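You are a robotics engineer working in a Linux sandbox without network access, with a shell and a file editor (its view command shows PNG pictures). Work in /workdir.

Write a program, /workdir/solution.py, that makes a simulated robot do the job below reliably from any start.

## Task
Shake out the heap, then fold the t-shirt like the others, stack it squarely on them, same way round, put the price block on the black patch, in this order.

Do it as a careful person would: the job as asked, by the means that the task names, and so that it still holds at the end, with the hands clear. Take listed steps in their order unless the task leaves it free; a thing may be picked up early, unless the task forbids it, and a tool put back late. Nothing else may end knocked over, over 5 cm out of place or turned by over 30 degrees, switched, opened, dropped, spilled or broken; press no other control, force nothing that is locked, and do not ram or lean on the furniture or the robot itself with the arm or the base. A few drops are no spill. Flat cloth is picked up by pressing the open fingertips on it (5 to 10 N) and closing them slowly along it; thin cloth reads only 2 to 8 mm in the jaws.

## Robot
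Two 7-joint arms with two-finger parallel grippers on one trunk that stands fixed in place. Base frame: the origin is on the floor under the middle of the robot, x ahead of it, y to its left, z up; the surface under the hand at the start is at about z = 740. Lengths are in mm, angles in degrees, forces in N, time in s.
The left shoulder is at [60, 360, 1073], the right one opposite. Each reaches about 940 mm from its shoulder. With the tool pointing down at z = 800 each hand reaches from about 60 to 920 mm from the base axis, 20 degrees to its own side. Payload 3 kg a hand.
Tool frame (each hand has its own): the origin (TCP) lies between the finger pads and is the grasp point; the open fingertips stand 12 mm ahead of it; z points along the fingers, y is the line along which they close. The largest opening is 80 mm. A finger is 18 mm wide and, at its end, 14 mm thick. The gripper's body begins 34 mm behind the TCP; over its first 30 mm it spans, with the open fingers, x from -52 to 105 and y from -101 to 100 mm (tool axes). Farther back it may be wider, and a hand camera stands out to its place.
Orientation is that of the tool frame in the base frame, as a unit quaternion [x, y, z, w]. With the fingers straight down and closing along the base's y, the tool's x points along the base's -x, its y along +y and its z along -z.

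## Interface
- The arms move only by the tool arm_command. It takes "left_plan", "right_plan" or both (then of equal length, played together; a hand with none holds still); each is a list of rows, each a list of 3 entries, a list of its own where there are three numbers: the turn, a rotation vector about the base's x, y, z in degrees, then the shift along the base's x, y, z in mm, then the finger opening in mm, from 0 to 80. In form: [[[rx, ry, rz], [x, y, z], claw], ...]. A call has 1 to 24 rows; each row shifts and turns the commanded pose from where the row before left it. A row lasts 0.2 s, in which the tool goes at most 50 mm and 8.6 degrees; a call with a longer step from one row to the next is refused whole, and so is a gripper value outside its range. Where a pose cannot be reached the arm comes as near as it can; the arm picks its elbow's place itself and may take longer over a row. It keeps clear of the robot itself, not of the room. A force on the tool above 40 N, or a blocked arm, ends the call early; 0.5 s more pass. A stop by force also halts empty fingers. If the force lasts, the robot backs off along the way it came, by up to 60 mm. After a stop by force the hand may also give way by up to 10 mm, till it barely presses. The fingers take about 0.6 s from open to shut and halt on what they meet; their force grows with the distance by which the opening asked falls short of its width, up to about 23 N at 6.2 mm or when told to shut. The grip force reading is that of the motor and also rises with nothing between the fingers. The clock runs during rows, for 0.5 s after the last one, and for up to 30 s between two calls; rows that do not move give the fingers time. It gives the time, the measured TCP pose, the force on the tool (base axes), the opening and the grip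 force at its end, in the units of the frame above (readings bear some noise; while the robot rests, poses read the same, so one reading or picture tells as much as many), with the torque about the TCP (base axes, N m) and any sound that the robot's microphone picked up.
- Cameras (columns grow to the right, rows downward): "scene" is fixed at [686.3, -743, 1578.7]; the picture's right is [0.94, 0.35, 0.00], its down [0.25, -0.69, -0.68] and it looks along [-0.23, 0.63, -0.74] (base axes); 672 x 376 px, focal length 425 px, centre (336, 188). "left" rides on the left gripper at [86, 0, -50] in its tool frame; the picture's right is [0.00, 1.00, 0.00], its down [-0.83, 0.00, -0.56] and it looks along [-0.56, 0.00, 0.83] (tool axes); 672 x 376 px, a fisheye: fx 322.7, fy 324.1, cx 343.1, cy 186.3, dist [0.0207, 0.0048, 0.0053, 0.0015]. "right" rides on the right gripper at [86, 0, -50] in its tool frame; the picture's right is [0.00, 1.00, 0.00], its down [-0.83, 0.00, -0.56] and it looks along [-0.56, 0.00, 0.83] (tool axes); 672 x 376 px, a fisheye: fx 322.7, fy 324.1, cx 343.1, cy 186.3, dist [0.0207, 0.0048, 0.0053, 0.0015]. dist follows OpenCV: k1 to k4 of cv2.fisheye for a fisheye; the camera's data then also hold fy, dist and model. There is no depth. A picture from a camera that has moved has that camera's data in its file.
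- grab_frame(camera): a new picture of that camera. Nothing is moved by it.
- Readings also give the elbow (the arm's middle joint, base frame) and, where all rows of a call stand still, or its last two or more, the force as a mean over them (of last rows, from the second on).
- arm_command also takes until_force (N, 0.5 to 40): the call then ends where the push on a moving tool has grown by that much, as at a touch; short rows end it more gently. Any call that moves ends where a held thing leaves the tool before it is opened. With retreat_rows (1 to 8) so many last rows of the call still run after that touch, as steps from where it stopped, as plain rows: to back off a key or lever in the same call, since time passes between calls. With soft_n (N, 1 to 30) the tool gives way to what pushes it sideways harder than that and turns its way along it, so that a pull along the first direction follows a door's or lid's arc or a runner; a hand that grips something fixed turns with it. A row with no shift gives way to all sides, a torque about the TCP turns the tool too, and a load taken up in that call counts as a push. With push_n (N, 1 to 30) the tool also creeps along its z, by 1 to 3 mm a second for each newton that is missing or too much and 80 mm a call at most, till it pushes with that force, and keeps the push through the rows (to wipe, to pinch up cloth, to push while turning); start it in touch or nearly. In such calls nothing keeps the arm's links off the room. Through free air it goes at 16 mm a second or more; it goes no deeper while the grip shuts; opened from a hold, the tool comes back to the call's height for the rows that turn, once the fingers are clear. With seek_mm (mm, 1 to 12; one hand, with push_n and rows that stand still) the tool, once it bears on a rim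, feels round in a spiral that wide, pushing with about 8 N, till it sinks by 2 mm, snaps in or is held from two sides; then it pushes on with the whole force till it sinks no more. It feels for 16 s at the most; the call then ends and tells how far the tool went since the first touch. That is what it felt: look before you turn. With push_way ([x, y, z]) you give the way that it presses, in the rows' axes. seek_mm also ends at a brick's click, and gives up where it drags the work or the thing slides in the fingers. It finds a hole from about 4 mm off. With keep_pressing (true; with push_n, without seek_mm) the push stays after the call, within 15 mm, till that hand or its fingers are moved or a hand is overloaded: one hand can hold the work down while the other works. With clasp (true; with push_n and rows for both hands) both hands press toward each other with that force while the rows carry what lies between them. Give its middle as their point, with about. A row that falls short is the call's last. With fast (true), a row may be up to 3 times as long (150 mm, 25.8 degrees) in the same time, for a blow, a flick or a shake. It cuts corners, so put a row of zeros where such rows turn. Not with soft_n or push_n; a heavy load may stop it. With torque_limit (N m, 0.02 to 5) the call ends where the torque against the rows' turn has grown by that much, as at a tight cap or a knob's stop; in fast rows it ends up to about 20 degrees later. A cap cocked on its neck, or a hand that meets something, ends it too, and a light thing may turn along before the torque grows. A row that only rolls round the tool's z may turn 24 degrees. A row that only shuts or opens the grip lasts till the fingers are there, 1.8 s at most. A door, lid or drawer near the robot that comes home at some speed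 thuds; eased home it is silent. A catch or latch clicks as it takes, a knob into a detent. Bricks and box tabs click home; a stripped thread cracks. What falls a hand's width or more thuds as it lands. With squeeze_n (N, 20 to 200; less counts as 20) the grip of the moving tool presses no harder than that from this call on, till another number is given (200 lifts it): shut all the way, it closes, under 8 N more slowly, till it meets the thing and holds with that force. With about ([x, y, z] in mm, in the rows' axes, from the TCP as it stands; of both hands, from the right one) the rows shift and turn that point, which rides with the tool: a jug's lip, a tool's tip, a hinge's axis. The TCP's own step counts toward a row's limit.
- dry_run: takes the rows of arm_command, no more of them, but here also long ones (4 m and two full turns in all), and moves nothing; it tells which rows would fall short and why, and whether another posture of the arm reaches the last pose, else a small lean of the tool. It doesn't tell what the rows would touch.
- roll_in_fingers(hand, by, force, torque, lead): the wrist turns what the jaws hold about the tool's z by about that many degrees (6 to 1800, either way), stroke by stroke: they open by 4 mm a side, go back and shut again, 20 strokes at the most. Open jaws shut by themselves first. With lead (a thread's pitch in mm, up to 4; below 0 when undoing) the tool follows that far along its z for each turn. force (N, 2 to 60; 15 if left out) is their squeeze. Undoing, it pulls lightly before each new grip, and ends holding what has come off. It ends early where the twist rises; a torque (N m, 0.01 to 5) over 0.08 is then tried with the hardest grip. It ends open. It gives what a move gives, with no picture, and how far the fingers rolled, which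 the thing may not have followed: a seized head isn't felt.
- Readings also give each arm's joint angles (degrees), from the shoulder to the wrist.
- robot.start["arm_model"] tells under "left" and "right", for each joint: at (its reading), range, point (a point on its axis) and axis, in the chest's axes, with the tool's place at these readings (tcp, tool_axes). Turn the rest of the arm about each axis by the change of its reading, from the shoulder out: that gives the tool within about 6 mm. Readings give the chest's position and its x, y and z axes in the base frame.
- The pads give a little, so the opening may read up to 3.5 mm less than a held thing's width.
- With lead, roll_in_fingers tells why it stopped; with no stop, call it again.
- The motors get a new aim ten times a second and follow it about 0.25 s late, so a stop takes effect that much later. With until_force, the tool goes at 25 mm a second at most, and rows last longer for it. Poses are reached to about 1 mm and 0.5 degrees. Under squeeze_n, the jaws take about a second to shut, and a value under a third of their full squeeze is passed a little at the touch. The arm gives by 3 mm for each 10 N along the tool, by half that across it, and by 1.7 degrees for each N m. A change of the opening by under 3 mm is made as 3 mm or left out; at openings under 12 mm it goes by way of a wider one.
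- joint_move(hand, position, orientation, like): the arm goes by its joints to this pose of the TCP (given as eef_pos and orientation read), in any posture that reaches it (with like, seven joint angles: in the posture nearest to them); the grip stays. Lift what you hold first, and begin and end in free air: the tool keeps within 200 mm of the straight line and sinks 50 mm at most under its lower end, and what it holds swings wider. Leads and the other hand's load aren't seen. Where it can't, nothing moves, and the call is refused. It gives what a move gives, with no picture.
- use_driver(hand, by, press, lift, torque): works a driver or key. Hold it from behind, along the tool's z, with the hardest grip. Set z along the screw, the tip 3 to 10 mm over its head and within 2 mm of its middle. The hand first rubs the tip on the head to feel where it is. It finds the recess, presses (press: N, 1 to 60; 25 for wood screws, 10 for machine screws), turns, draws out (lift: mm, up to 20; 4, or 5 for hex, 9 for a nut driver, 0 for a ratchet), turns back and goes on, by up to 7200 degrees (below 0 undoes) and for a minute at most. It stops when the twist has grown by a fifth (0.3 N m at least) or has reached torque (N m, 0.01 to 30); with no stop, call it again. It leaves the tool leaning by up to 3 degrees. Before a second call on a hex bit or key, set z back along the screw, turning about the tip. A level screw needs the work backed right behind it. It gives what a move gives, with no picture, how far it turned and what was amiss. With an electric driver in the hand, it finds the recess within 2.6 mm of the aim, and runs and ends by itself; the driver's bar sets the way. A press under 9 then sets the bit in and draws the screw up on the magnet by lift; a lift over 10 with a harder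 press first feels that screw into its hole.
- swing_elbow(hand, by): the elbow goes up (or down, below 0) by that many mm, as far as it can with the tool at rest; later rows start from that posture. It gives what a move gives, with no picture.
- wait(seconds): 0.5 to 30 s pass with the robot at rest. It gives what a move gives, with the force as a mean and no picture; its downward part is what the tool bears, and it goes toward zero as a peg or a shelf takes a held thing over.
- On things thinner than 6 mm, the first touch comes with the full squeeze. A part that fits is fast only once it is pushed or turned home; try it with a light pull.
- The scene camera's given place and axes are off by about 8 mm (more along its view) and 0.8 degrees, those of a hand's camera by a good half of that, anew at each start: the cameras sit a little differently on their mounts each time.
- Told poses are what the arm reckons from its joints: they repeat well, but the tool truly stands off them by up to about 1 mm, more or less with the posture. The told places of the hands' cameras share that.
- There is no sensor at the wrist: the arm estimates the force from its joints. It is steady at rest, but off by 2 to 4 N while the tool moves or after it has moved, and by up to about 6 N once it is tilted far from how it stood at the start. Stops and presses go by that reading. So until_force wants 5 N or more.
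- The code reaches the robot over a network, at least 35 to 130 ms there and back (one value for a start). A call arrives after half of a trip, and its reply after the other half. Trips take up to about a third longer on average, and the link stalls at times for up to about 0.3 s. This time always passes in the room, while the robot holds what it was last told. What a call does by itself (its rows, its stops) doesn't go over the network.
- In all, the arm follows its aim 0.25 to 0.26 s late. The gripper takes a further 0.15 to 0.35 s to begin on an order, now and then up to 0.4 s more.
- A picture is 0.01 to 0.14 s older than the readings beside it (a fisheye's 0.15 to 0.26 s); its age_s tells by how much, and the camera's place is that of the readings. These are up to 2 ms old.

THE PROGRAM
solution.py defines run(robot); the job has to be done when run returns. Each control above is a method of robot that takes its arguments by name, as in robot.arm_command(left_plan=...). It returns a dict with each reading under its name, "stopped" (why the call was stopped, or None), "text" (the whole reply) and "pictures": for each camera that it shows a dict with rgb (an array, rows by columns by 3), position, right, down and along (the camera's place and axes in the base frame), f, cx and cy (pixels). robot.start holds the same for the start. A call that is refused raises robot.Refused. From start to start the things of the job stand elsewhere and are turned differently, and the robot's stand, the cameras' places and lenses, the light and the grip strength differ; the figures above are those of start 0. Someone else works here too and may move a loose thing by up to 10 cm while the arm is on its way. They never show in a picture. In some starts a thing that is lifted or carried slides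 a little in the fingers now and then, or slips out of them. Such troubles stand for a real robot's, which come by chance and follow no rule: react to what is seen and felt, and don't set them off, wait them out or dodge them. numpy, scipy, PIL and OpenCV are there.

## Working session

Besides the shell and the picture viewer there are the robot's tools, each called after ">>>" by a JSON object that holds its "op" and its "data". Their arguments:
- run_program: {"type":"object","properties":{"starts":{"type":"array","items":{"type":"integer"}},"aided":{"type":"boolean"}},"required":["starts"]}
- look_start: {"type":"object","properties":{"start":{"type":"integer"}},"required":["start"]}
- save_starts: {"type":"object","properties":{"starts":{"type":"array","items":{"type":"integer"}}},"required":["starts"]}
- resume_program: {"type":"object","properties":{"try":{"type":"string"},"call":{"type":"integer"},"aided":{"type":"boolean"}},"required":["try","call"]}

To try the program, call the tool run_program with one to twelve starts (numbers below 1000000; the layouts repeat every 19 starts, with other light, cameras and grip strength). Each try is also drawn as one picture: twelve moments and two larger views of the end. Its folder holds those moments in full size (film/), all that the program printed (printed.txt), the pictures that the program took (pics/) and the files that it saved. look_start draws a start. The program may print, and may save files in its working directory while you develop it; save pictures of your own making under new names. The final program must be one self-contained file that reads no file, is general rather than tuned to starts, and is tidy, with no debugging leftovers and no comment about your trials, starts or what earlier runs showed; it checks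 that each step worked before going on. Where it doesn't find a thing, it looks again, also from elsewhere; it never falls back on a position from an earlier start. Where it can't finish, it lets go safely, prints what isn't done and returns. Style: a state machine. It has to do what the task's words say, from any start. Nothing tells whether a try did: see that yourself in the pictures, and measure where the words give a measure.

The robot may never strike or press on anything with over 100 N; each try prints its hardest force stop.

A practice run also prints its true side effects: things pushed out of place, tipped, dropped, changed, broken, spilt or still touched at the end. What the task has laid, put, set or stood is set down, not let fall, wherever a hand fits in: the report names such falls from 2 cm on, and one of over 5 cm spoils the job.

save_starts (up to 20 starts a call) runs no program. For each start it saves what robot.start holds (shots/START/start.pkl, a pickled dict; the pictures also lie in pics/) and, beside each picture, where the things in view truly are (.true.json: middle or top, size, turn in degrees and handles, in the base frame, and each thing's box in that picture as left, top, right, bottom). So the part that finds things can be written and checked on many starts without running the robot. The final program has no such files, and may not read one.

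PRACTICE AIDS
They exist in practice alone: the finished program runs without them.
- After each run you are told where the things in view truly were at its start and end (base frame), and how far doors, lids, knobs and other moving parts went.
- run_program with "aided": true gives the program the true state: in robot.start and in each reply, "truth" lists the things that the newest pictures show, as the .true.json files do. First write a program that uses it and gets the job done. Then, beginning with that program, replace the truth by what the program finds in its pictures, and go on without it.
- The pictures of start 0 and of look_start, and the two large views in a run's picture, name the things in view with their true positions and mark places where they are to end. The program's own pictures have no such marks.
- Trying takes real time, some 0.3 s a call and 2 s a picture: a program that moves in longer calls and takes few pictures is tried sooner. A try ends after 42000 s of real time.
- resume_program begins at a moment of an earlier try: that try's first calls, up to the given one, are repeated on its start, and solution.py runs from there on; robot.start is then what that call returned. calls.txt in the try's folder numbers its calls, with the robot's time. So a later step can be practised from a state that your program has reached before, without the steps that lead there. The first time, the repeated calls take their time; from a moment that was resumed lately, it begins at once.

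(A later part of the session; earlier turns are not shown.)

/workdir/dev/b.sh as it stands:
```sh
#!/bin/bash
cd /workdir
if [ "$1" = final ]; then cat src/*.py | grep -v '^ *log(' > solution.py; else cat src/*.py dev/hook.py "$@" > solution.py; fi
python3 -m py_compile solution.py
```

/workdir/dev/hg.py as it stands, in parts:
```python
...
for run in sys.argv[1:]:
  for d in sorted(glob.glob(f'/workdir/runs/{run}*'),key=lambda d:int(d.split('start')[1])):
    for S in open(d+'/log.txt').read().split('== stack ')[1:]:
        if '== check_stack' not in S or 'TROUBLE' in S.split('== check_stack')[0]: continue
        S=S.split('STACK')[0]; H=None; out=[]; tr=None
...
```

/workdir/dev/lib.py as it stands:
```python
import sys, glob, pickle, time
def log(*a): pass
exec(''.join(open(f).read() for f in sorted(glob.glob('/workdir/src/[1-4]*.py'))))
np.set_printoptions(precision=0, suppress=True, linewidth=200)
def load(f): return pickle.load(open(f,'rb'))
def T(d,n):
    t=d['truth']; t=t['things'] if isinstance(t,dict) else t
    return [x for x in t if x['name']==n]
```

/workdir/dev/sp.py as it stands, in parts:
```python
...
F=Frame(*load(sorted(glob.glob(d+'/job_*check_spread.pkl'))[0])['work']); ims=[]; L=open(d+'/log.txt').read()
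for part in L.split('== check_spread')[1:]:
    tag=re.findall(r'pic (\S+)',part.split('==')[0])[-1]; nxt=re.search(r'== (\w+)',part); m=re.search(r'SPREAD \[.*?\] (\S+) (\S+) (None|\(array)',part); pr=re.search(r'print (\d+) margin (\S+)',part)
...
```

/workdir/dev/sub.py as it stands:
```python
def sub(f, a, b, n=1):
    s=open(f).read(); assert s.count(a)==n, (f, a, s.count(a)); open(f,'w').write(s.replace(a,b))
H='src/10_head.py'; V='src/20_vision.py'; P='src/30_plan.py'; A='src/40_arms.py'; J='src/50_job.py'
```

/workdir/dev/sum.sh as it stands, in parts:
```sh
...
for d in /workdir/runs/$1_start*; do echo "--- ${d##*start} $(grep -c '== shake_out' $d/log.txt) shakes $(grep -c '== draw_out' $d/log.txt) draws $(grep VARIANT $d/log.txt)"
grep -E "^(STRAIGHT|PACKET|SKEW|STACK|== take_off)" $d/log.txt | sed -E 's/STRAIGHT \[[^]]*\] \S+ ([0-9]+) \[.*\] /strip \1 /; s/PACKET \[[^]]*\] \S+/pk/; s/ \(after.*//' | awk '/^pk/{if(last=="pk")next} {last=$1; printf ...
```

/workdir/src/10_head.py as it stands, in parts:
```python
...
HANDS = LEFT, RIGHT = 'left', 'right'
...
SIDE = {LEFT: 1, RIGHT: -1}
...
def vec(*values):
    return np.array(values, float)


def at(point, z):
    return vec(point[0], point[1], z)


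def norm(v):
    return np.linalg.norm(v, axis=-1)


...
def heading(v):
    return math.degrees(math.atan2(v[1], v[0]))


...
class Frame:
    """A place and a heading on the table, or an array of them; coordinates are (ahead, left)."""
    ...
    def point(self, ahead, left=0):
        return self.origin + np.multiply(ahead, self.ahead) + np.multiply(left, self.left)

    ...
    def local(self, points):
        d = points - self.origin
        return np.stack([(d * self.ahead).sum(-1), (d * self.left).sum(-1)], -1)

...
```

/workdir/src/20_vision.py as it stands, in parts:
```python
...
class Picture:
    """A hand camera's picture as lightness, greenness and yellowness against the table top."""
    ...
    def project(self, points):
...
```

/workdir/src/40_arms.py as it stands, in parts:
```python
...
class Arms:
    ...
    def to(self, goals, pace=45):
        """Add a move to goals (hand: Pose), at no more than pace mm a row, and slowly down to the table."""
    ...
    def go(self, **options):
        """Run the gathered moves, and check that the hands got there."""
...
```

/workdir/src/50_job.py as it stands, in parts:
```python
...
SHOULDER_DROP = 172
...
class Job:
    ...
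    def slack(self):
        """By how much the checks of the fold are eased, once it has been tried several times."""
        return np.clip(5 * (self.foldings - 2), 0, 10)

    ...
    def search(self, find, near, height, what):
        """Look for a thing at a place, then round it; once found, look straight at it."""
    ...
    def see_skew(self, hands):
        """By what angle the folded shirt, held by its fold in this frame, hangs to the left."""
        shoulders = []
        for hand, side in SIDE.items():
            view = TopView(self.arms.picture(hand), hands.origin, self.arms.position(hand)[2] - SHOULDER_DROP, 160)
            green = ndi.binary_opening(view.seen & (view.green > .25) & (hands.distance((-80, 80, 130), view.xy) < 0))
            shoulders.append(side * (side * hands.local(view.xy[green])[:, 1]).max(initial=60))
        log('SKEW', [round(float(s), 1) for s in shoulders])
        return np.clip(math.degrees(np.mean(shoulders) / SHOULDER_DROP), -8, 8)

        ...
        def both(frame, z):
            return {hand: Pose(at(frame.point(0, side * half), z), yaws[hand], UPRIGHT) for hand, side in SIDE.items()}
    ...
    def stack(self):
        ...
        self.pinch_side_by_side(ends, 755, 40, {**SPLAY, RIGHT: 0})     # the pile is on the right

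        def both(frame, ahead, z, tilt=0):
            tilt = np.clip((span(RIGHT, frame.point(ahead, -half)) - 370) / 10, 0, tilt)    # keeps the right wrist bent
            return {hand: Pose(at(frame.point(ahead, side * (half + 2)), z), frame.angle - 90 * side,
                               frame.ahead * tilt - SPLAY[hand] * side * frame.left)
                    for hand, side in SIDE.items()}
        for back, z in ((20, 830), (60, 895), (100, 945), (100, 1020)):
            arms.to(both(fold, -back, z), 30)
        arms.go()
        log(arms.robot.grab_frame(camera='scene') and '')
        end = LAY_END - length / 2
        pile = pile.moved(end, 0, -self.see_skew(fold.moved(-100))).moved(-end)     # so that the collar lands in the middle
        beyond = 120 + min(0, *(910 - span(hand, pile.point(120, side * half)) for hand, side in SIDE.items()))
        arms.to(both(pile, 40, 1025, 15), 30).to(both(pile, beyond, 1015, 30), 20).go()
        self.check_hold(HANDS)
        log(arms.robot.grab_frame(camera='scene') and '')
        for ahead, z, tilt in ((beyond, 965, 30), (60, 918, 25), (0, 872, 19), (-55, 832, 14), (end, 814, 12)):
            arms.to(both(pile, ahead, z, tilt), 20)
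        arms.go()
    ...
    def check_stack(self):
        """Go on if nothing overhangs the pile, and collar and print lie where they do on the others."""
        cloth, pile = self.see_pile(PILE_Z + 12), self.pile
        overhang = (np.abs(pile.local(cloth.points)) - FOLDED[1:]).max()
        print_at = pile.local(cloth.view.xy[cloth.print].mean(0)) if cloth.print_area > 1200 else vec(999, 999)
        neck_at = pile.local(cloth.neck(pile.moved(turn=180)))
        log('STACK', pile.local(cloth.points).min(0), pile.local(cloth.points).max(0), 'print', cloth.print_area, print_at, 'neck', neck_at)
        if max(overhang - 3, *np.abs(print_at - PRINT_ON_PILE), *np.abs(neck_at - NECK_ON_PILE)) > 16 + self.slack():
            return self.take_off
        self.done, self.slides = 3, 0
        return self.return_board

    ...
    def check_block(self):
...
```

View /tmp/st.png

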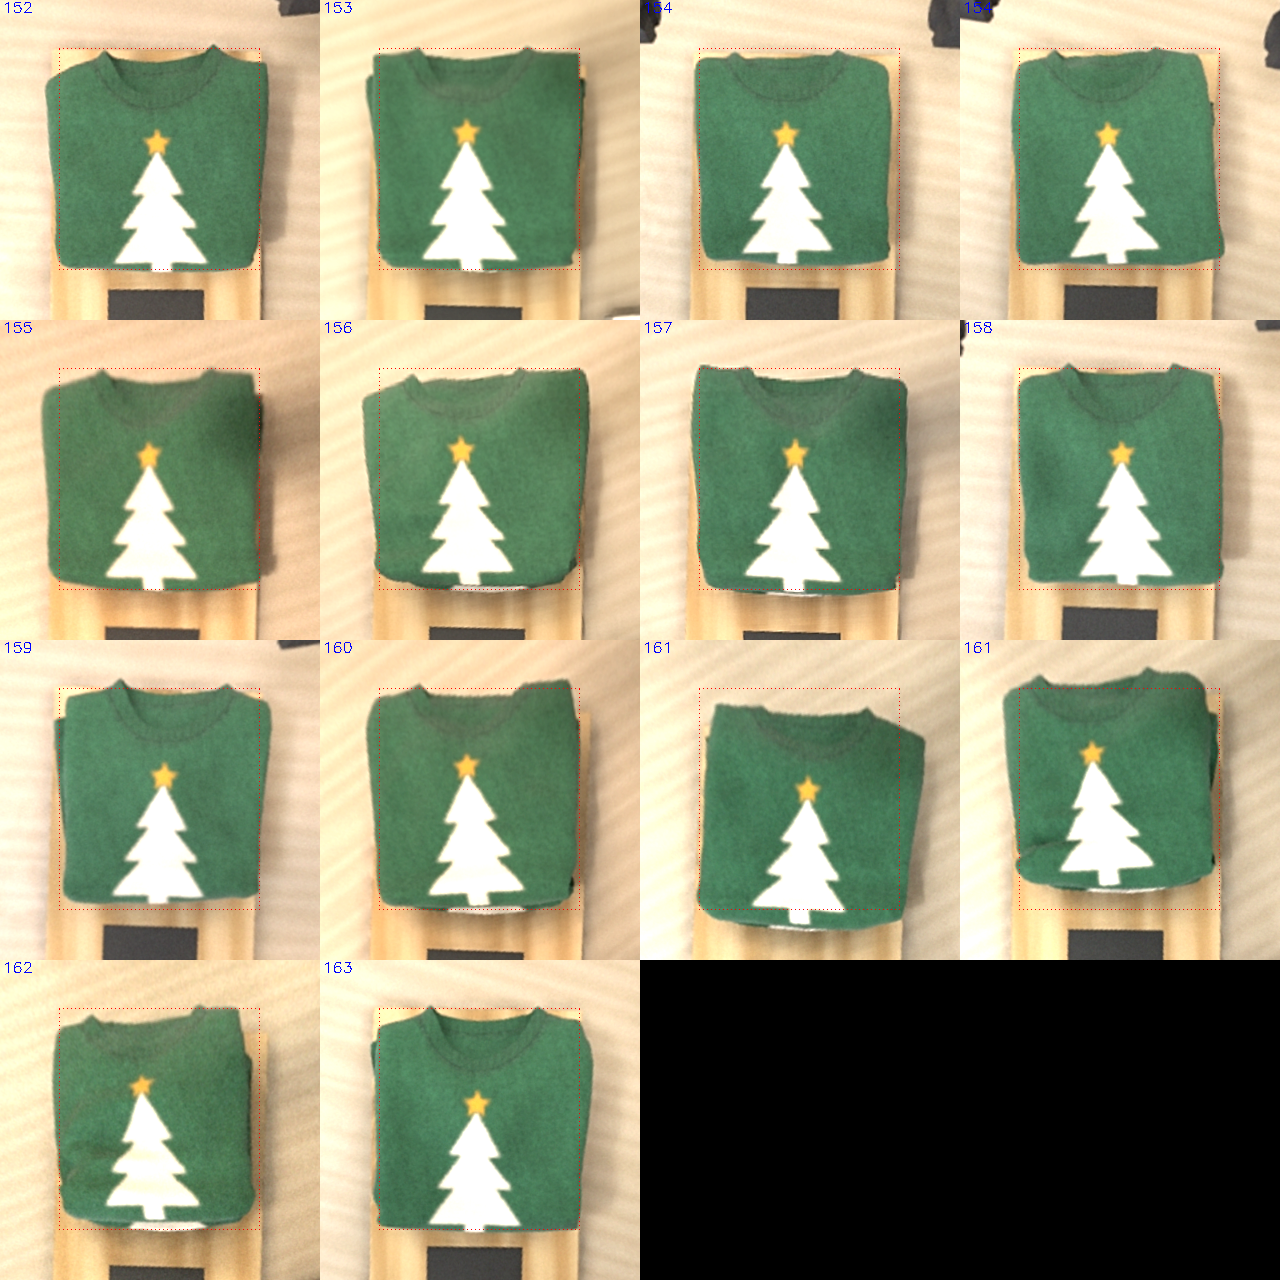

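```bash
cd /workdir; grep -h "^STRAIGHT" runs/052*/log.txt | cut -c10-200; grep -h "^STRAIGHT" runs/05[02]*/log.txt runs/049*/log.txt | python3 -c "
import sys,re,numpy as np
A=np.array([eval(re.search(r'(\[\(.*\)\])',l)[1]) for l in sys.stdin]); np.set_printoptions(precision=1,suppress=True); print(len(A)); print(A.mean(0).T); print(A.std(0).T); print((A[...,1]-A[...,2]).mean(0),(A[...,1]-A[...,2]).std(0))"
sed -i 's/if len(out)==4: rows.append((d\[-12:\].strip(.\/.),np.array(out)/if len(out)>=4: rows.append((d[-12:].strip("\/"),np.array(out[:2]+out[-2:])/' dev/hg.py; python3 dev/hg.py 052; python3 -c "
exec(open('/workdir/dev/lib.py').read())
D=load(glob.glob('/workdir/runs/052_start156/v_*check_stack.pkl')[0]); print(T(D,'green t-shirt'),T(D,'folded green t-shirt'))"
```

```text
[585.  13.] -1.7 184 [(-150, 94, -95), (-95, 94, -92), (-40, 90, -90), (15, 89, -86), (70, 89, -81), (125, 84, -71), (180, 78, -63)] 190 collar 9 hem 146
[604. 187.] -29.1 173 [(-150, 90, -90), (-95, 88, -87), (-40, 84, -84), (15, 83, -84), (70, 81, -80), (125, 74, -78), (180, 68, -71)] 197 collar 5 hem 147
[596. -55.] -1.5 164 [(-150, 85, -86), (-95, 83, -82), (-40, 80, -81), (15, 81, -80), (70, 75, -76), (125, 77, -69), (180, 68, -55)] 183 collar 4 hem 138
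[595. -61.] 3.9 169 [(-150, 84, -88), (-95, 84, -81), (-40, 84, -84), (15, 85, -88), (70, 81, -89), (125, 77, -86), (180, 71, -30)] 181 collar 1 hem 157
[604. 178.] -32.1 183 [(-150, 91, -91), (-95, 91, -92), (-40, 90, -90), (15, 92, -90), (70, 92, -87), (125, 91, -80), (180, 84, -69)] 190 collar 5 hem 161
[603. 182.] -26.1 183 [(-150, 94, -93), (-95, 92, -92), (-40, 90, -90), (15, 89, -85), (70, 88, -83), (125, 84, -73), (180, 78, -61)] 186 collar 0 hem 147
[595. 179.] -22.3 176 [(-150, 86, -91), (-95, 88, -86), (-40, 87, -87), (15, 87, -88), (70, 83, -88), (125, 81, -85), (180, 76, -78)] 200 collar 1 hem 155
[579. -32.] -0.4 176 [(-150, 84, -89), (-95, 89, -86), (-40, 87, -88), (15, 87, -88), (70, 88, -85), (125, 82, -79), (180, 74, -71)] 188 collar 4 hem 152
[569.  42.] -2.6 170 [(-150, 88, -89), (-95, 87, -87), (-40, 84, -84), (15, 84, -84), (70, 83, -79), (125, 85, -75), (180, 83, -68)] 188 collar 2 hem 157
[585. 177.] -22.8 174 [(-150, 90, -89), (-95, 88, -88), (-40, 85, -84), (15, 84, -82), (70, 81, -76), (125, 79, -70), (180, 70, -67)] 201 collar 2 hem 141
[609. 192.] -30.2 172 [(-150, 86, -88), (-95, 86, -84), (-40, 85, -85), (15, 86, -84), (70, 85, -82), (125, 82, -70), (180, 75, -56)] 187 collar 3 hem 143
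[618. 209.] -29.5 160 [(-150, 86, -86), (-95, 83, -81), (-40, 75, -77), (15, 75, -73), (70, 69, -83), (125, 61, -90), (180, 51, -61)] 185 collar 5 hem 147
[616. 199.] -33.6 181 [(-150, 94, -95), (-95, 91, -92), (-40, 88, -88), (15, 90, -86), (70, 89, -81), (125, 89, -73), (180, 85, -61)] 189 collar 4 hem 156
[575. 233.] -29.0 169 [(-150, 82, -85), (-95, 85, -84), (-40, 84, -85), (15, 86, -84), (70, 85, -81), (125, 82, -77), (180, 74, -71)] 193 collar 1 hem 149
[560.  15.] -1.1 181 [(-150, 93, -92), (-95, 92, -91), (-40, 87, -88), (15, 88, -87), (70, 85, -84), (125, 79, -81), (180, 74, -71)] 191 collar 0 hem 152
51
[[-150.   -95.   -40.    15.    70.   125.   180. ]
 [  88.2   87.6   85.5   86.4   85.2   82.2   74.4]
 [ -88.8  -87.   -86.   -85.2  -82.3  -77.1  -65.8]]
[[0.  0.  0.  0.  0.  0.  0. ]
 [3.2 3.2 3.4 3.7 4.9 6.  7.4]
 [3.  3.5 3.2 3.7 4.2 5.8 9.4]]
[177.  174.6 171.5 171.6 167.5 159.3 140.2] [ 5.9  6.6  6.6  7.1  7.3  7.2 11.6]
052_start152 neck [-5. -2.  2.  1.] hem [-4.  6.  8.  7.] hang neck [  -1.   -2. -180.] hem [ -19.   46. -166.] [ -12.  -34. -156.] w [7.0, 5.9]
052_start153 neck [3. 4. 6. 8.] hem [-9. -2.  2.  3.] hang neck [  14.    4. -186.] hem [ -14.   46. -168.] [ -13.  -51. -163.] w [6.2, 6.0]
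052_start154 neck [12.  8. 11. 15.] hem [-14.  -5.   0.   2.] hang neck [  11.    8. -188.] hem [ -22.   26. -160.] [ -13.  -36. -152.] w [6.8, 6.2]
052_start154 neck [ 4.  5.  8. 10.] hem [-12.  -9.  -1.   1.] hang neck [   6.    5. -188.] hem [ -14.   35. -162.] [ -21.  -53. -152.] w [6.6, 7.0]
052_start155 neck [ 0. -2.  5.  6.] hem [4. 2. 4. 4.] hang neck [   8.   -2. -187.] hem [ -15.   56. -173.] [ -17.  -53. -166.] w [7.2, 6.1]
052_start156 neck [ 5. 10. 18. 15.] hem [  6. -11.  -9.  -9.] hang neck [  12.   10. -187.] hem [ -19.   35. -168.] [ -11.  -56. -166.] w [7.4, 6.5]
052_start157 neck [10.  5.  8.  3.] hem [ 3.  2.  1. -0.] hang neck [   3.    5. -190.] hem [ -26.   36. -172.] [ -18.  -33. -160.] w [6.6, 6.6]
052_start158 neck [-3.  1.  1. -1.] hem [ 5.  8. 11. 11.] hang neck [  12.    1. -188.] hem [ -11.   43. -166.] [  -9.  -27. -152.] w [7.1, 6.5]
052_start159 neck [ -8. -14. -16. -17.] hem [-1.  4. -1. -1.] hang neck [  14.  -14. -183.] hem [ -21.   44. -166.] [  -5.  -35. -166.] w [6.1, 5.8]
052_start160 neck [ 1. -5.  2.  3.] hem [ 2.  6.  9. 10.] hang neck [   8.   -5. -190.] hem [ -13.   46. -169.] [ -20.  -35. -148.] w [7.3, 6.4]
052_start161 neck [ 6. 15. 17. 19.] hem [-23.  -7.  -7.  -5.] hang neck [   8.   15. -183.] hem [ -11.   37. -168.] [ -18.  -50. -151.] w [8.2, 6.2]
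052_start161 neck [ 14.   8.  -5. -11.] hem [ 10.   2.  -8. -10.] hang neck [   3.    8. -191.] hem [ -23.   48. -166.] [ -13.  -43. -158.] w [5.8, 6.4]
052_start162 neck [ 6. 16. 17. 21.] hem [ 6. 15. 14. 15.] hang neck [   8.   16. -180.] hem [ -19.   43. -163.] [ -13.  -13. -148.] w [7.8, 5.2]
052_start163 neck [ 1. -0. -0. -3.] hem [-6.  5.  0. -1.] hang neck [  10.   -0. -186.] hem [ -15.   58. -175.] [ -15.  -48. -162.] w [7.5, 6.9]
mean [3.3  3.45 5.37 4.93] far [5.62 6.37 8.48 7.87] near [ 0.21 -0.45  1.21  1.  ] sd [ 5.9   7.82  8.89 10.31]
hem mean [-2.32  1.17  1.65  1.9 ] [9.01 6.84 6.8  7.07]
table [0.66 2.73] 9.5
table+hem+dw [ 0.83 -0.34  7.9  -4.17] 5.9
hang [1.01 1.43] 6.6
hang+table [ 1.39 -0.68  2.39] 6.0
hang+hem [ 0.95 -0.07  0.16  0.53  5.11] 5.7
laid [ 1.12 -1.08] 2.7
14
[{'name': 'green t-shirt', 'centre': [769.0, -7.0, 804.0], 'corners': [[709.0, -108.0, 812.0], [882.0, -72.0, 814.0], [818.0, 117.0, 795.0], [664.0, 53.0, 813.0]], 'top_z': 821.0, 'own_corners': [[840.0, 53.0, 800.0], [861.0, -49.0, 799.0], [805.0, -17.0, 799.0], [780.0, 9.0, 799.0]], 'lies_open': 0.32, 'neck': [861.0, 30.0, 794.0]}] [{'name': 'folded green t-shirt', 'centre': [772.0, -8.0, 782.0], 'size': [180.0, 199.0, 20.0], 'yaw': -75.0, 'tilt': 0, 'foot_top_z': [772.0, 793.0]}, {'name': 'folded green t-shirt', 'centre': [770.0, -4.0, 762.0], 'size': [180.0, 199.0, 20.0], 'yaw': -78.0, 'tilt': 0, 'foot_top_z': [749.0, 774.0]}]
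```

```bash
cd /workdir; cat > dev/hv.py <<'EOF'
exec(open('/workdir/dev/lib.py').read())
import re
def cases(runs):
  for run in runs:
    for d in sorted(glob.glob(f'/workdir/runs/{run}*')):
      for S in open(d+'/log.txt').read().split('== stack ')[1:]:
        if '== check_stack' not in S or 'TROUBLE' in S.split('== check_stack')[0]: continue
        A=S.split('SKEW')[0]; pics=re.findall(r'pic (\S+_stack) (\w+)',A)[-3:]
        def hands(X):
            a=vec(*re.findall(r'\] stack \|l \[(-?\d+),(-?\d+),(\d+)\].*\|r \[(-?\d+),(-?\d+),(\d+)\]',X)[-1]).reshape(2,3)
            return Frame(a[:,:2].mean(0),heading(a[0]-a[1])-90),a[:,2].mean()
        H,z=hands(A); B=S.split('\nSTACK')[0]; E,_=hands(B)
        fin=T(load(f"{d}/v_{re.findall(r'pic (.+check_stack)',B)[0]}.pkl"),'green t-shirt')[0]
        yield d[-3:],H,z,{c:load(f'{d}/v_{n}.pkl') for n,c in pics},E,fin
if __name__=='__main__':
    rows=[]
    for n,H,z,D,E,fin in cases(sys.argv[1:2]):
        if n not in sys.argv[2:]: continue
        ims=[]
        for h in HANDS:
            im=D[h]['pic']['rgb'][...,::-1].copy(); P=Picture(D[h]['pic'],D[h]['mount'])
            for l in (70,90,110):
                for a in range(-40,41,10):
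                    c,r=P.project(at(H.point(a,SIDE[h]*l),z-172)[None]); cv2.circle(im,(int(c[0]),int(r[0])),1,(0,0,255),-1)
            ims.append(im[:,140:540])
        im=D['scene']['pic']['rgb'][...,::-1]; ims.append(cv2.resize(im[20:208,200:500],None,fx=2,fy=2))
        im=np.hstack(ims); cv2.putText(im,n,(5,20),0,.7,(255,0,0),2); rows.append(im)
    cv2.imwrite('/tmp/hv.png',np.vstack(rows))
EOF
python3 dev/hv.py 052 156 159 161
```

```text
(no output)
```

View /tmp/hv.png

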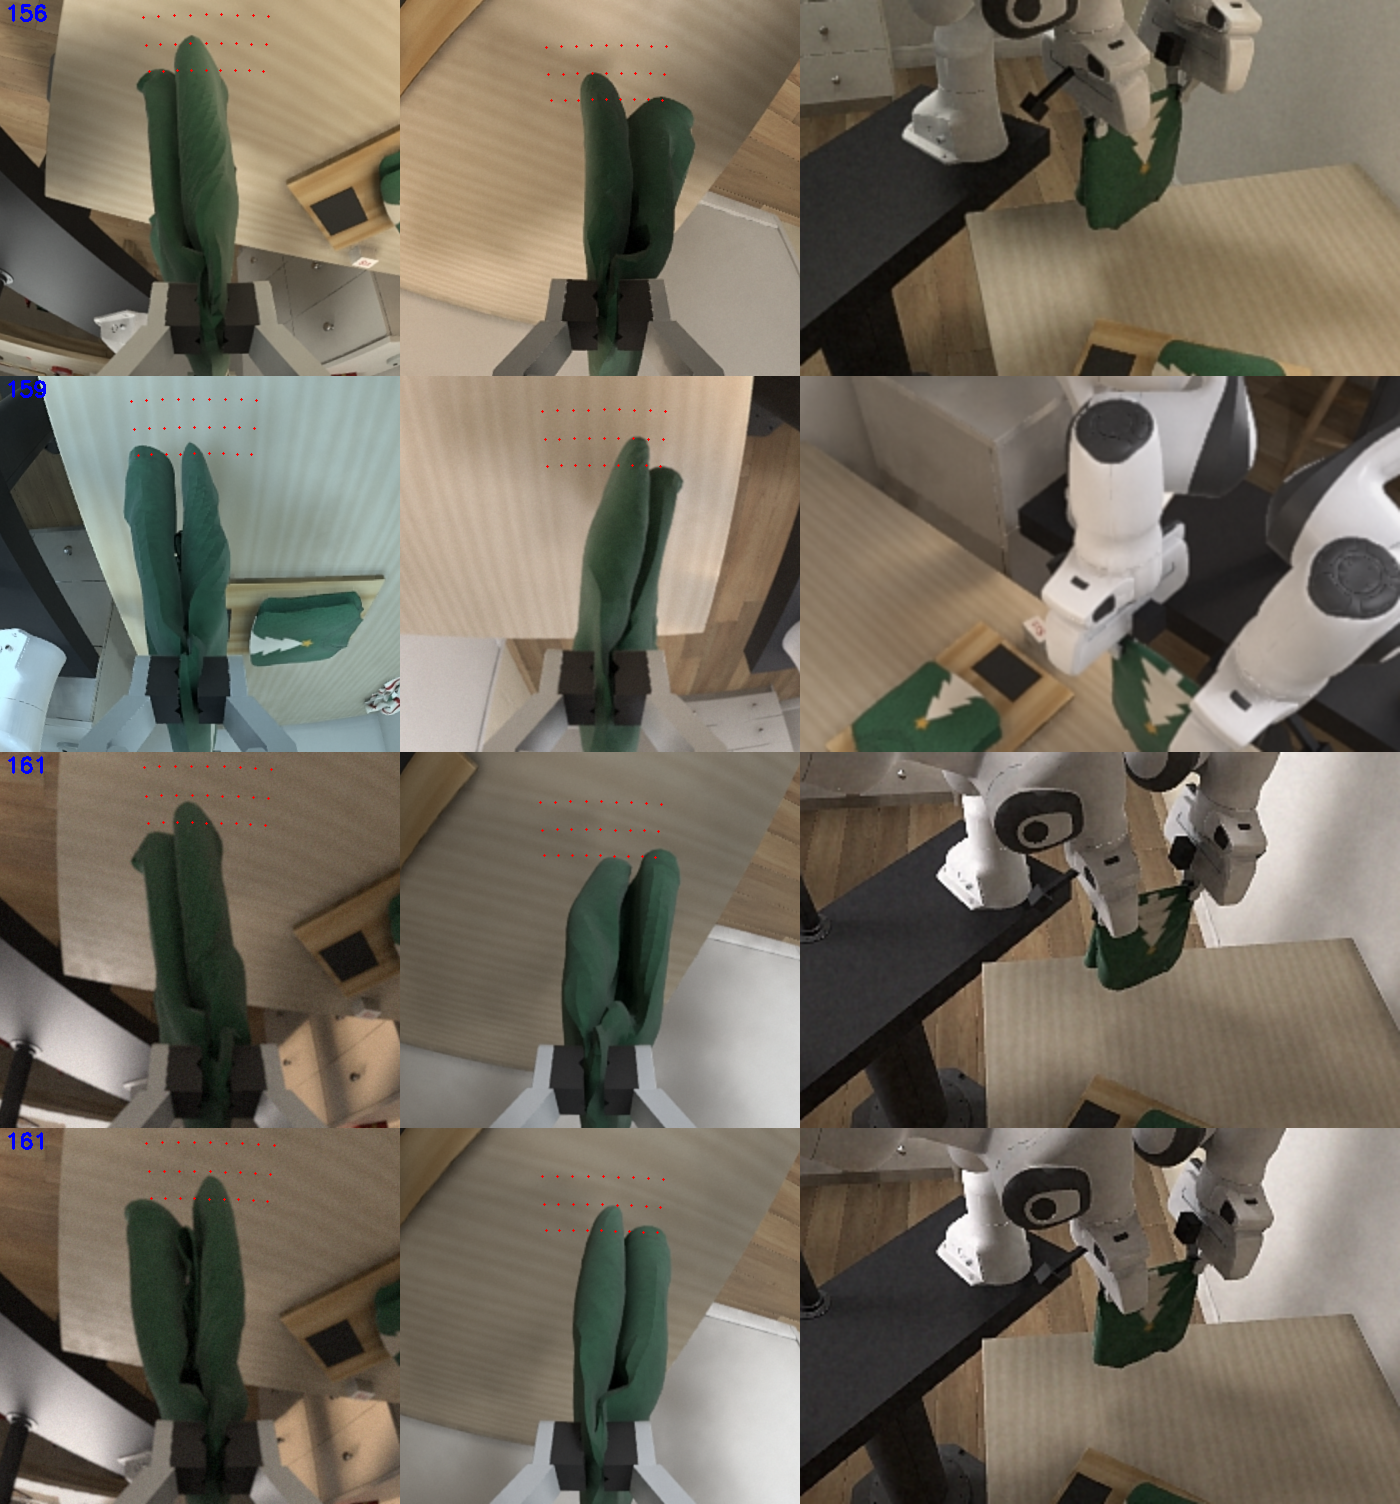

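```bash
cd /workdir; grep -H -E "^(SLEEVE_|HEM_T)" dev/src_0*/50_job.py; for r in 044 045 047 048 049 050 052; do echo -n "$r $(grep -hE '^SLEEVE_' runs/${r}_*/solution.py 2>/dev/null | sort -u | tr '\n' ' ')"; grep -h "^STRAIGHT" runs/$r*/log.txt | python3 -c "
import sys,re,numpy as np
A=np.array([eval(re.search(r'(\[\(.*\)\])',l)[1]) for l in sys.stdin]); np.set_printoptions(precision=1,suppress=True); print(len(A),(A[...,1]-A[...,2]).mean(0))"; done; ls runs/052_start161 | grep -v -E "^(v_|job_)"; awk '/== stack/{n++} n==2' runs/052_start161/log.txt | sed -n 1,22p | cut -c1-200 | tail -15; grep -E "^(==|TROUBLE|SPREAD)" runs/052_start161/log.txt | sed -E 's/array//g; s/ \(after.*//' | tr '\n' ' ' | sed 's/== check_spread/\n/g; s/== //g' | tr -s ' ' | cut -c1-220
```

```text
dev/src_039/50_job.py:SLEEVE_FOLD = 97
dev/src_039/50_job.py:HEM_TARGET = (173, 43)
dev/src_044/50_job.py:SLEEVE_FOLD = 95
dev/src_044/50_job.py:HEM_TARGET = (173, 43)
dev/src_045/50_job.py:SLEEVE_FOLD = 95
dev/src_045/50_job.py:HEM_TARGET = (183, 50)
dev/src_048/50_job.py:SLEEVE_FOLD = 94
dev/src_048/50_job.py:SLEEVE_SHIFT = 21
dev/src_048/50_job.py:HEM_TARGET = (182, 28)
dev/src_050/50_job.py:SLEEVE_FOLD = 94
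dev/src_050/50_job.py:SLEEVE_SHIFT = 21
dev/src_050/50_job.py:HEM_TARGET = (182, 28)
044 SLEEVE_FOLD = 95 045 SLEEVE_FOLD = 95 047 SLEEVE_FOLD = 94 SLEEVE_SHIFT = 20 13 [177.1 174.1 171.1 170.5 167.2 159.5 144.9]
048 SLEEVE_FOLD = 94 SLEEVE_SHIFT = 21 12 [176.8 176.9 175.1 176.  171.2 163.6 147.9]
049 SLEEVE_FOLD = 94 SLEEVE_SHIFT = 21 15 [178.  175.7 172.8 173.1 169.1 160.9 142. ]
050 SLEEVE_FOLD = 94 SLEEVE_SHIFT = 21 21 [175.4 173.5 171.  171.4 167.4 159.4 140.9]
052 SLEEVE_FOLD = 94 SLEEVE_SHIFT = 21 15 [178.3 175.1 171.  170.3 165.9 157.6 137.5]
calls.txt
film
film.png
log.txt
pics
printed.txt
solution.py
#773 [5101s 1074] stack/pinch_side_by_side/pinch |l [643,276,869] Fz-0.4 w40.0 q[-20,30,27,112,-5,50,-110] Ey399 |r [571,144,866] Fz-2.0 w40.0 q[38,45,8,83,-2,54,-16] Ey-180
#774 pic 123_stack right 775.0 0.3 [[476, 318, 744], [468, 270, 744], [538, 272, 760], [554, 329, 751], [468, 300, 742]]
#776 [5130s 1078] stack/pinch_side_by_side/pinch |l [643,276,760] Fz3.7 w5.8 q[-16,43,22,110,-10,40,-109] Ey403 |r [573,144,761] Fz6.7 w6.4 q[38,55,7,81,-3,45,-16] Ey-162
#778 [5168s 1081] stack |l [555,324,1018] Fz-1.8 w5.6 q[-33,-3,34,128,14,61,-126] Ey351 |r [482,187,1016] Fz-3.7 w5.9 q[45,24,9,95,-3,54,-8] Ey-207
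#779 pic 124_stack scene 1027.0 0.09 [[521, 309, 851], [487, 223, 859], [513, 278, 901], [540, 327, 890], [525, 261, 826]]

#780 pic 125_stack left 1027.0 0.09 [[526, 308, 851], [490, 221, 859], [515, 277, 901], [543, 325, 890], [533, 256, 826]]
#781 pic 126_stack right 1027.0 0.09 [[525, 308, 851], [487, 222, 859], [515, 277, 901], [542, 325, 890], [535, 255, 826]]
SKEW [84.1, -87.9]
#783 [5222s 1086] stack |l [861,105,1016] Fz-2.4 w5.2 q[6,45,16,73,-27,33,-43] Ey306 |r [894,-46,1016] Fz1.5 w5.8 q[16,57,9,52,-5,36,-81] Ey-265
#784 pic 127_stack scene 1025.0 0.1 [[867, 80, 843], [896, -18, 853], [877, 39, 891], [870, 98, 884], [898, 33, 828]]

#786 [5272s 1090] stack |l [677,64,816] Fz2.1 w5.4 q[5,42,20,107,-28,18,-34] Ey309 |r [712,-88,819] Fz5.9 w6.1 q[14,42,9,101,-2,23,-82] Ey-283
#787 pic 128_stack scene 829.0 0.3 [[830, 73, 799], [843, -48, 798], [802, 17, 798], [797, 81, 806], [865, 22, 791]]

survey 
 SPREAD [598. 371.] 70 0.222 None cuffs None print 1228 margin -302 draw_out 
 SPREAD [564. 230.] -28 0.821 (([720., 156.]), -24, 279) cuffs (([444., 82.]), ([568., 456.])) print 0 margin 0 calibrate 
 SPREAD [563. 228.] -26 0.813 (([717., 161.]), -22, 277) cuffs (([446., 78.]), ([558., 452.])) print 0 margin 1 shake_out 
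 SPREAD [599. 206.] -30 0.94 (([765., 112.]), -30, 271) cuffs (([833., 229.]), ([429., 57.])) print 0 margin 28 fold_corner check_sides fold_corner check_sides fold_sleeve check_sides fold_sleeve check_sides check_strip 
 SPREAD [581. 272.] -60 0.189 None cuffs None print 1640 margin -19 draw_out 
 SPREAD [538. 251.] 112 0.432 None cuffs (([616., 398.]), ([380., 106.])) print 0 margin -163 shake_out 
 SPREAD [545. 268.] 82 0.567 (([509., 110.]), -91, 250) cuffs (([676., 330.]), ([384., 112.])) print 0 margin -195 shake_out 
 SPREAD [572. 245.] 49 0.615 None cuffs (([608., 42.]), ([606., 484.])) print 0 margin -175 shake_out 
 SPREAD [563. 221.] -30 0.693 (([699., 145.]), -26, 266) cuffs (([640., 26.]), ([578., 472.])) print 144 margin 5 shake_out 
 SPREAD [607. 206.] -29 0.909 (([768., 118.]), -27, 257) cuffs (([473., 344.]), ([709., 4.])) print 3828 margin 16 draw_out 
 SPREAD [564. 243.] 97 0.62 (([535., 89.]), -93, 306) cuffs (([688., 82.]), ([560., 458.])) print 2148 margin -186 shake_out 
 SPREAD [578. 229.] -33 0.723 (([720., 139.]), -31, 269) cuffs (([790., 254.]), ([378., 108.])) print 0 margin 10 shake_out 
 SPREAD [598. 203.] -32 0.922 (([758., 102.]), -31, 259) cuffs (([825., 213.]), ([411., 117.])) print 0 margin 36 fold_corner check_sides fold_corner check_sides fold_sleeve check_sides fold_sleeve check_sides check_stri
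 SPREAD [602. 209.] -40 0.491 None cuffs (([800., 163.]), ([428., 271.])) print 0 margin 38 draw_out 
 SPREAD [578. 233.] -114 0.685 (([672., 365.]), 51, 289) cuffs (([784., 274.]), ([372., 106.])) print 0 margin -21 shake_out 
 SPREAD [565. 233.] -29 0.696 (([706., 157.]), -28, 270) cuffs (([642., 38.]), ([590., 470.])) print 0 margin -1 shake_out 
 SPREAD [600. 211.] -30 0.946 (([764., 114.]), -30, 267) cuffs (([698., -2.]), ([458., 342.])) print 3788 margin 24 draw_out 
 SPREAD [574. 228.] 88 0.657 (([543., 95.]), -99, 310) cuffs (([696., 70.]), ([552., 446.])) print 840 margin -183 shake_out 
 SPREAD [574. 224.] -31 0.709 (([713., 140.]), -32, 265) cuffs (([784., 252.]), ([376., 98.])) print 0 margin 11 shake_out 
 SPREAD [600. 202.] -29 0.93 (([761., 113.]), -28, 265) cuffs (([639., 376.]), ([699., -4.])) print 0 margin 26 fold_corner check_sides fold_corner check_sides fold_sleeve check_sides fold_sleeve check_sides check_strip Traceback (most recent call last):
  File "<string>", line 3, in <module>
    A=np.array([eval(re.search(r'(\[\(.*\)\])',l)[1]) for l in sys.stdin]); np.set_printoptions(precision=1,suppress=True); print(len(A),(A[...,1]-A[...,2]).mean(0))
                                                                                                                                          ~^^^^^^^
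IndexError: index 1 is out of bounds for axis 0 with size 0
Traceback (most recent call last):
  File "<string>", line 3, in <module>
    A=np.array([eval(re.search(r'(\[\(.*\)\])',l)[1]) for l in sys.stdin]); np.set_printoptions(precision=1,suppress=True); print(len(A),(A[...,1]-A[...,2]).mean(0))
                                                                                                                                          ~^^^^^^^
IndexError: index 1 is out of bounds for axis 0 with size 0
```

```bash
cd /workdir; cat > /tmp/e.py <<'EOF'
exec(open('dev/sub.py').read())
sub(J,"SLEEVE_SHIFT = 21","SLEEVE_SHIFT = 15")
sub(J,"np.clip(5 * (self.foldings - 2), 0, 10)","np.clip(3 * (self.foldings - 2), 0, 10)")
sub(J,"if max(overhang - 3, *np.abs","if max(overhang + 4, *np.abs")
sub(J,'''"""By what angle the folded shirt, held by its fold in this frame, hangs to the left."""''','''"""By what angle the folded shirt, which hangs by its fold from this frame, will land turned to the left."""''')
sub(J,"math.degrees(np.mean(shoulders) / SHOULDER_DROP), -8, 8)","math.degrees((1.8 * np.mean(shoulders) + 2.5) / SHOULDER_DROP), -7, 7)")
sub(J,'''            arms.to(both(fold, -back, z), 30)
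        arms.go()
''','''            arms.to(both(fold, -back, z), 30)
        arms.go()
        arms.robot.wait(seconds=1)      # lets the shirt stop swinging
''')
EOF
python3 /tmp/e.py; ls runs/052_start162/film; python3 - <<'EOF'
import cv2,glob,pickle,numpy as np
ims=[]
for s in (153,158,162,160):
    f=sorted(glob.glob(f'/workdir/runs/052_start{s}/v_*check_block.pkl'),key=lambda f:int(f.split('v_')[1].split('_')[0]))[-1]
    ims.append(pickle.load(open(f,'rb'))['pic']['rgb'][...,::-1])
cv2.imwrite('/tmp/a.png',np.vstack([np.hstack(ims[:2]),np.hstack(ims[2:])]))
EOF
```

```text
00_0s.png
01_25s.png
02_45s.png
03_75s.png
04_95s.png
05_122s.png
06_148s.png
07_187s.png
08_227s.png
09_280s.png
10_306s.png
11_372s.png
```

View /workdir/runs/052_start162/film.png

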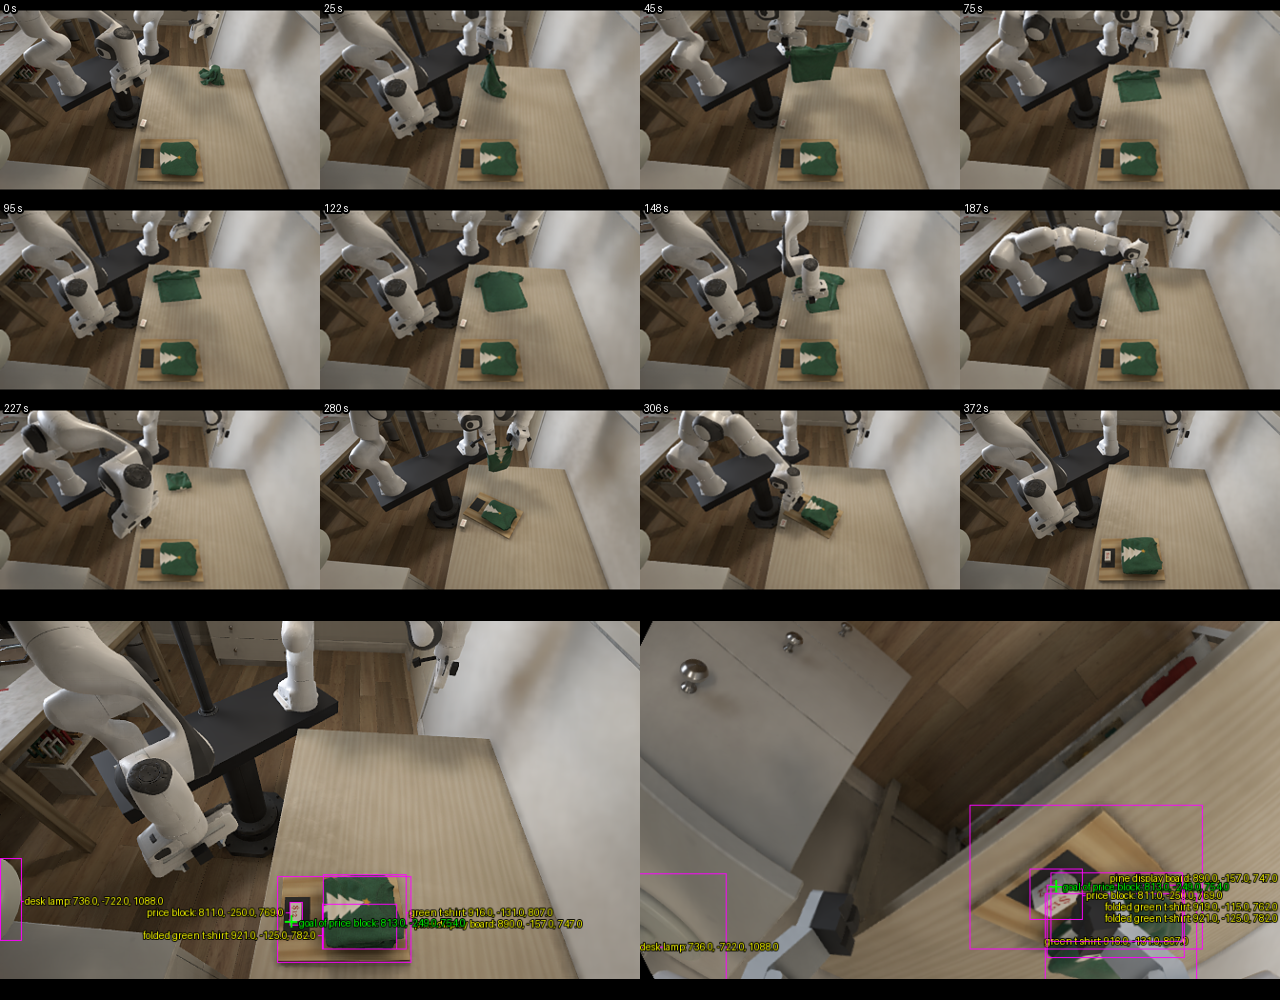

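View /tmp/a.png

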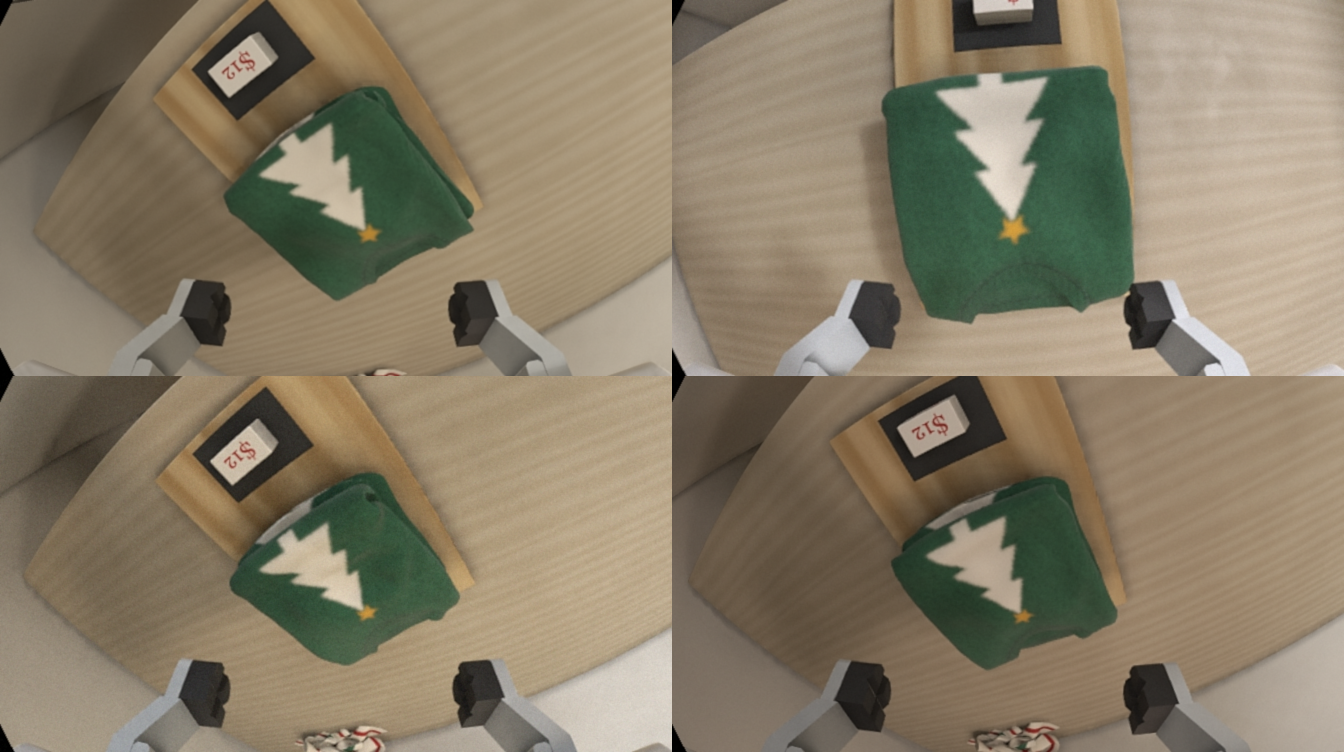

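```bash
cd /workdir; cat > /tmp/c.py <<'EOF'
exec(open('/workdir/dev/lib.py').read())
def last(d,n):
    fs=sorted(glob.glob(f'{d}/v_*{n}.pkl'),key=lambda f:int(f.split('/v_')[1].split('_')[0])); 
    if not fs: return None
    D=load(fs[-1]); t=T(D,'green t-shirt'); p=[x for x in T(D,'folded green t-shirt') if x['centre'][2]>772]
    if not p or not t: return None
    P=Frame(p[0]['centre'][:2],p[0]['yaw']+90); return P.local(np.array(t[0]['own_corners']+[t[0]['neck'],t[0]['centre']])[:,:2])
o=[]
for d in sorted(glob.glob('/workdir/runs/04[789]*')+glob.glob('/workdir/runs/05[02]*')):
    a,b=last(d,'check_stack'),last(d,'check_block')
    if a is not None and b is not None: o.append((d[-3:],int(norm(a-b).max())))
print(o)
EOF
python3 /tmp/c.py; dev/b.sh /tmp/stop.py dev/full.py; grep -n "def wait\|def joint_move" dev/mock.py
```

```text
[('100', 1), ('101', 1), ('103', 0), ('105', 1), ('106', 1), ('107', 2), ('108', 1), ('109', 1), ('110', 1), ('111', 1), ('t96', 0), ('t98', 1), ('112', 1), ('113', 1), ('114', 1), ('115', 1), ('116', 1), ('117', 1), ('118', 1), ('119', 1), ('120', 1), ('121', 1), ('122', 1), ('123', 1), ('124', 1), ('125', 1), ('127', 2), ('129', 1), ('131', 1), ('132', 1), ('133', 1), ('134', 1), ('135', 1), ('136', 1), ('137', 1), ('138', 1), ('140', 1), ('141', 1), ('142', 0), ('145', 1), ('147', 1), ('148', 1), ('149', 1), ('151', 1), ('152', 1), ('153', 1), ('154', 1), ('155', 1), ('156', 1), ('157', 2), ('158', 1), ('159', 1), ('160', 1), ('161', 1), ('162', 1), ('163', 1)]
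```

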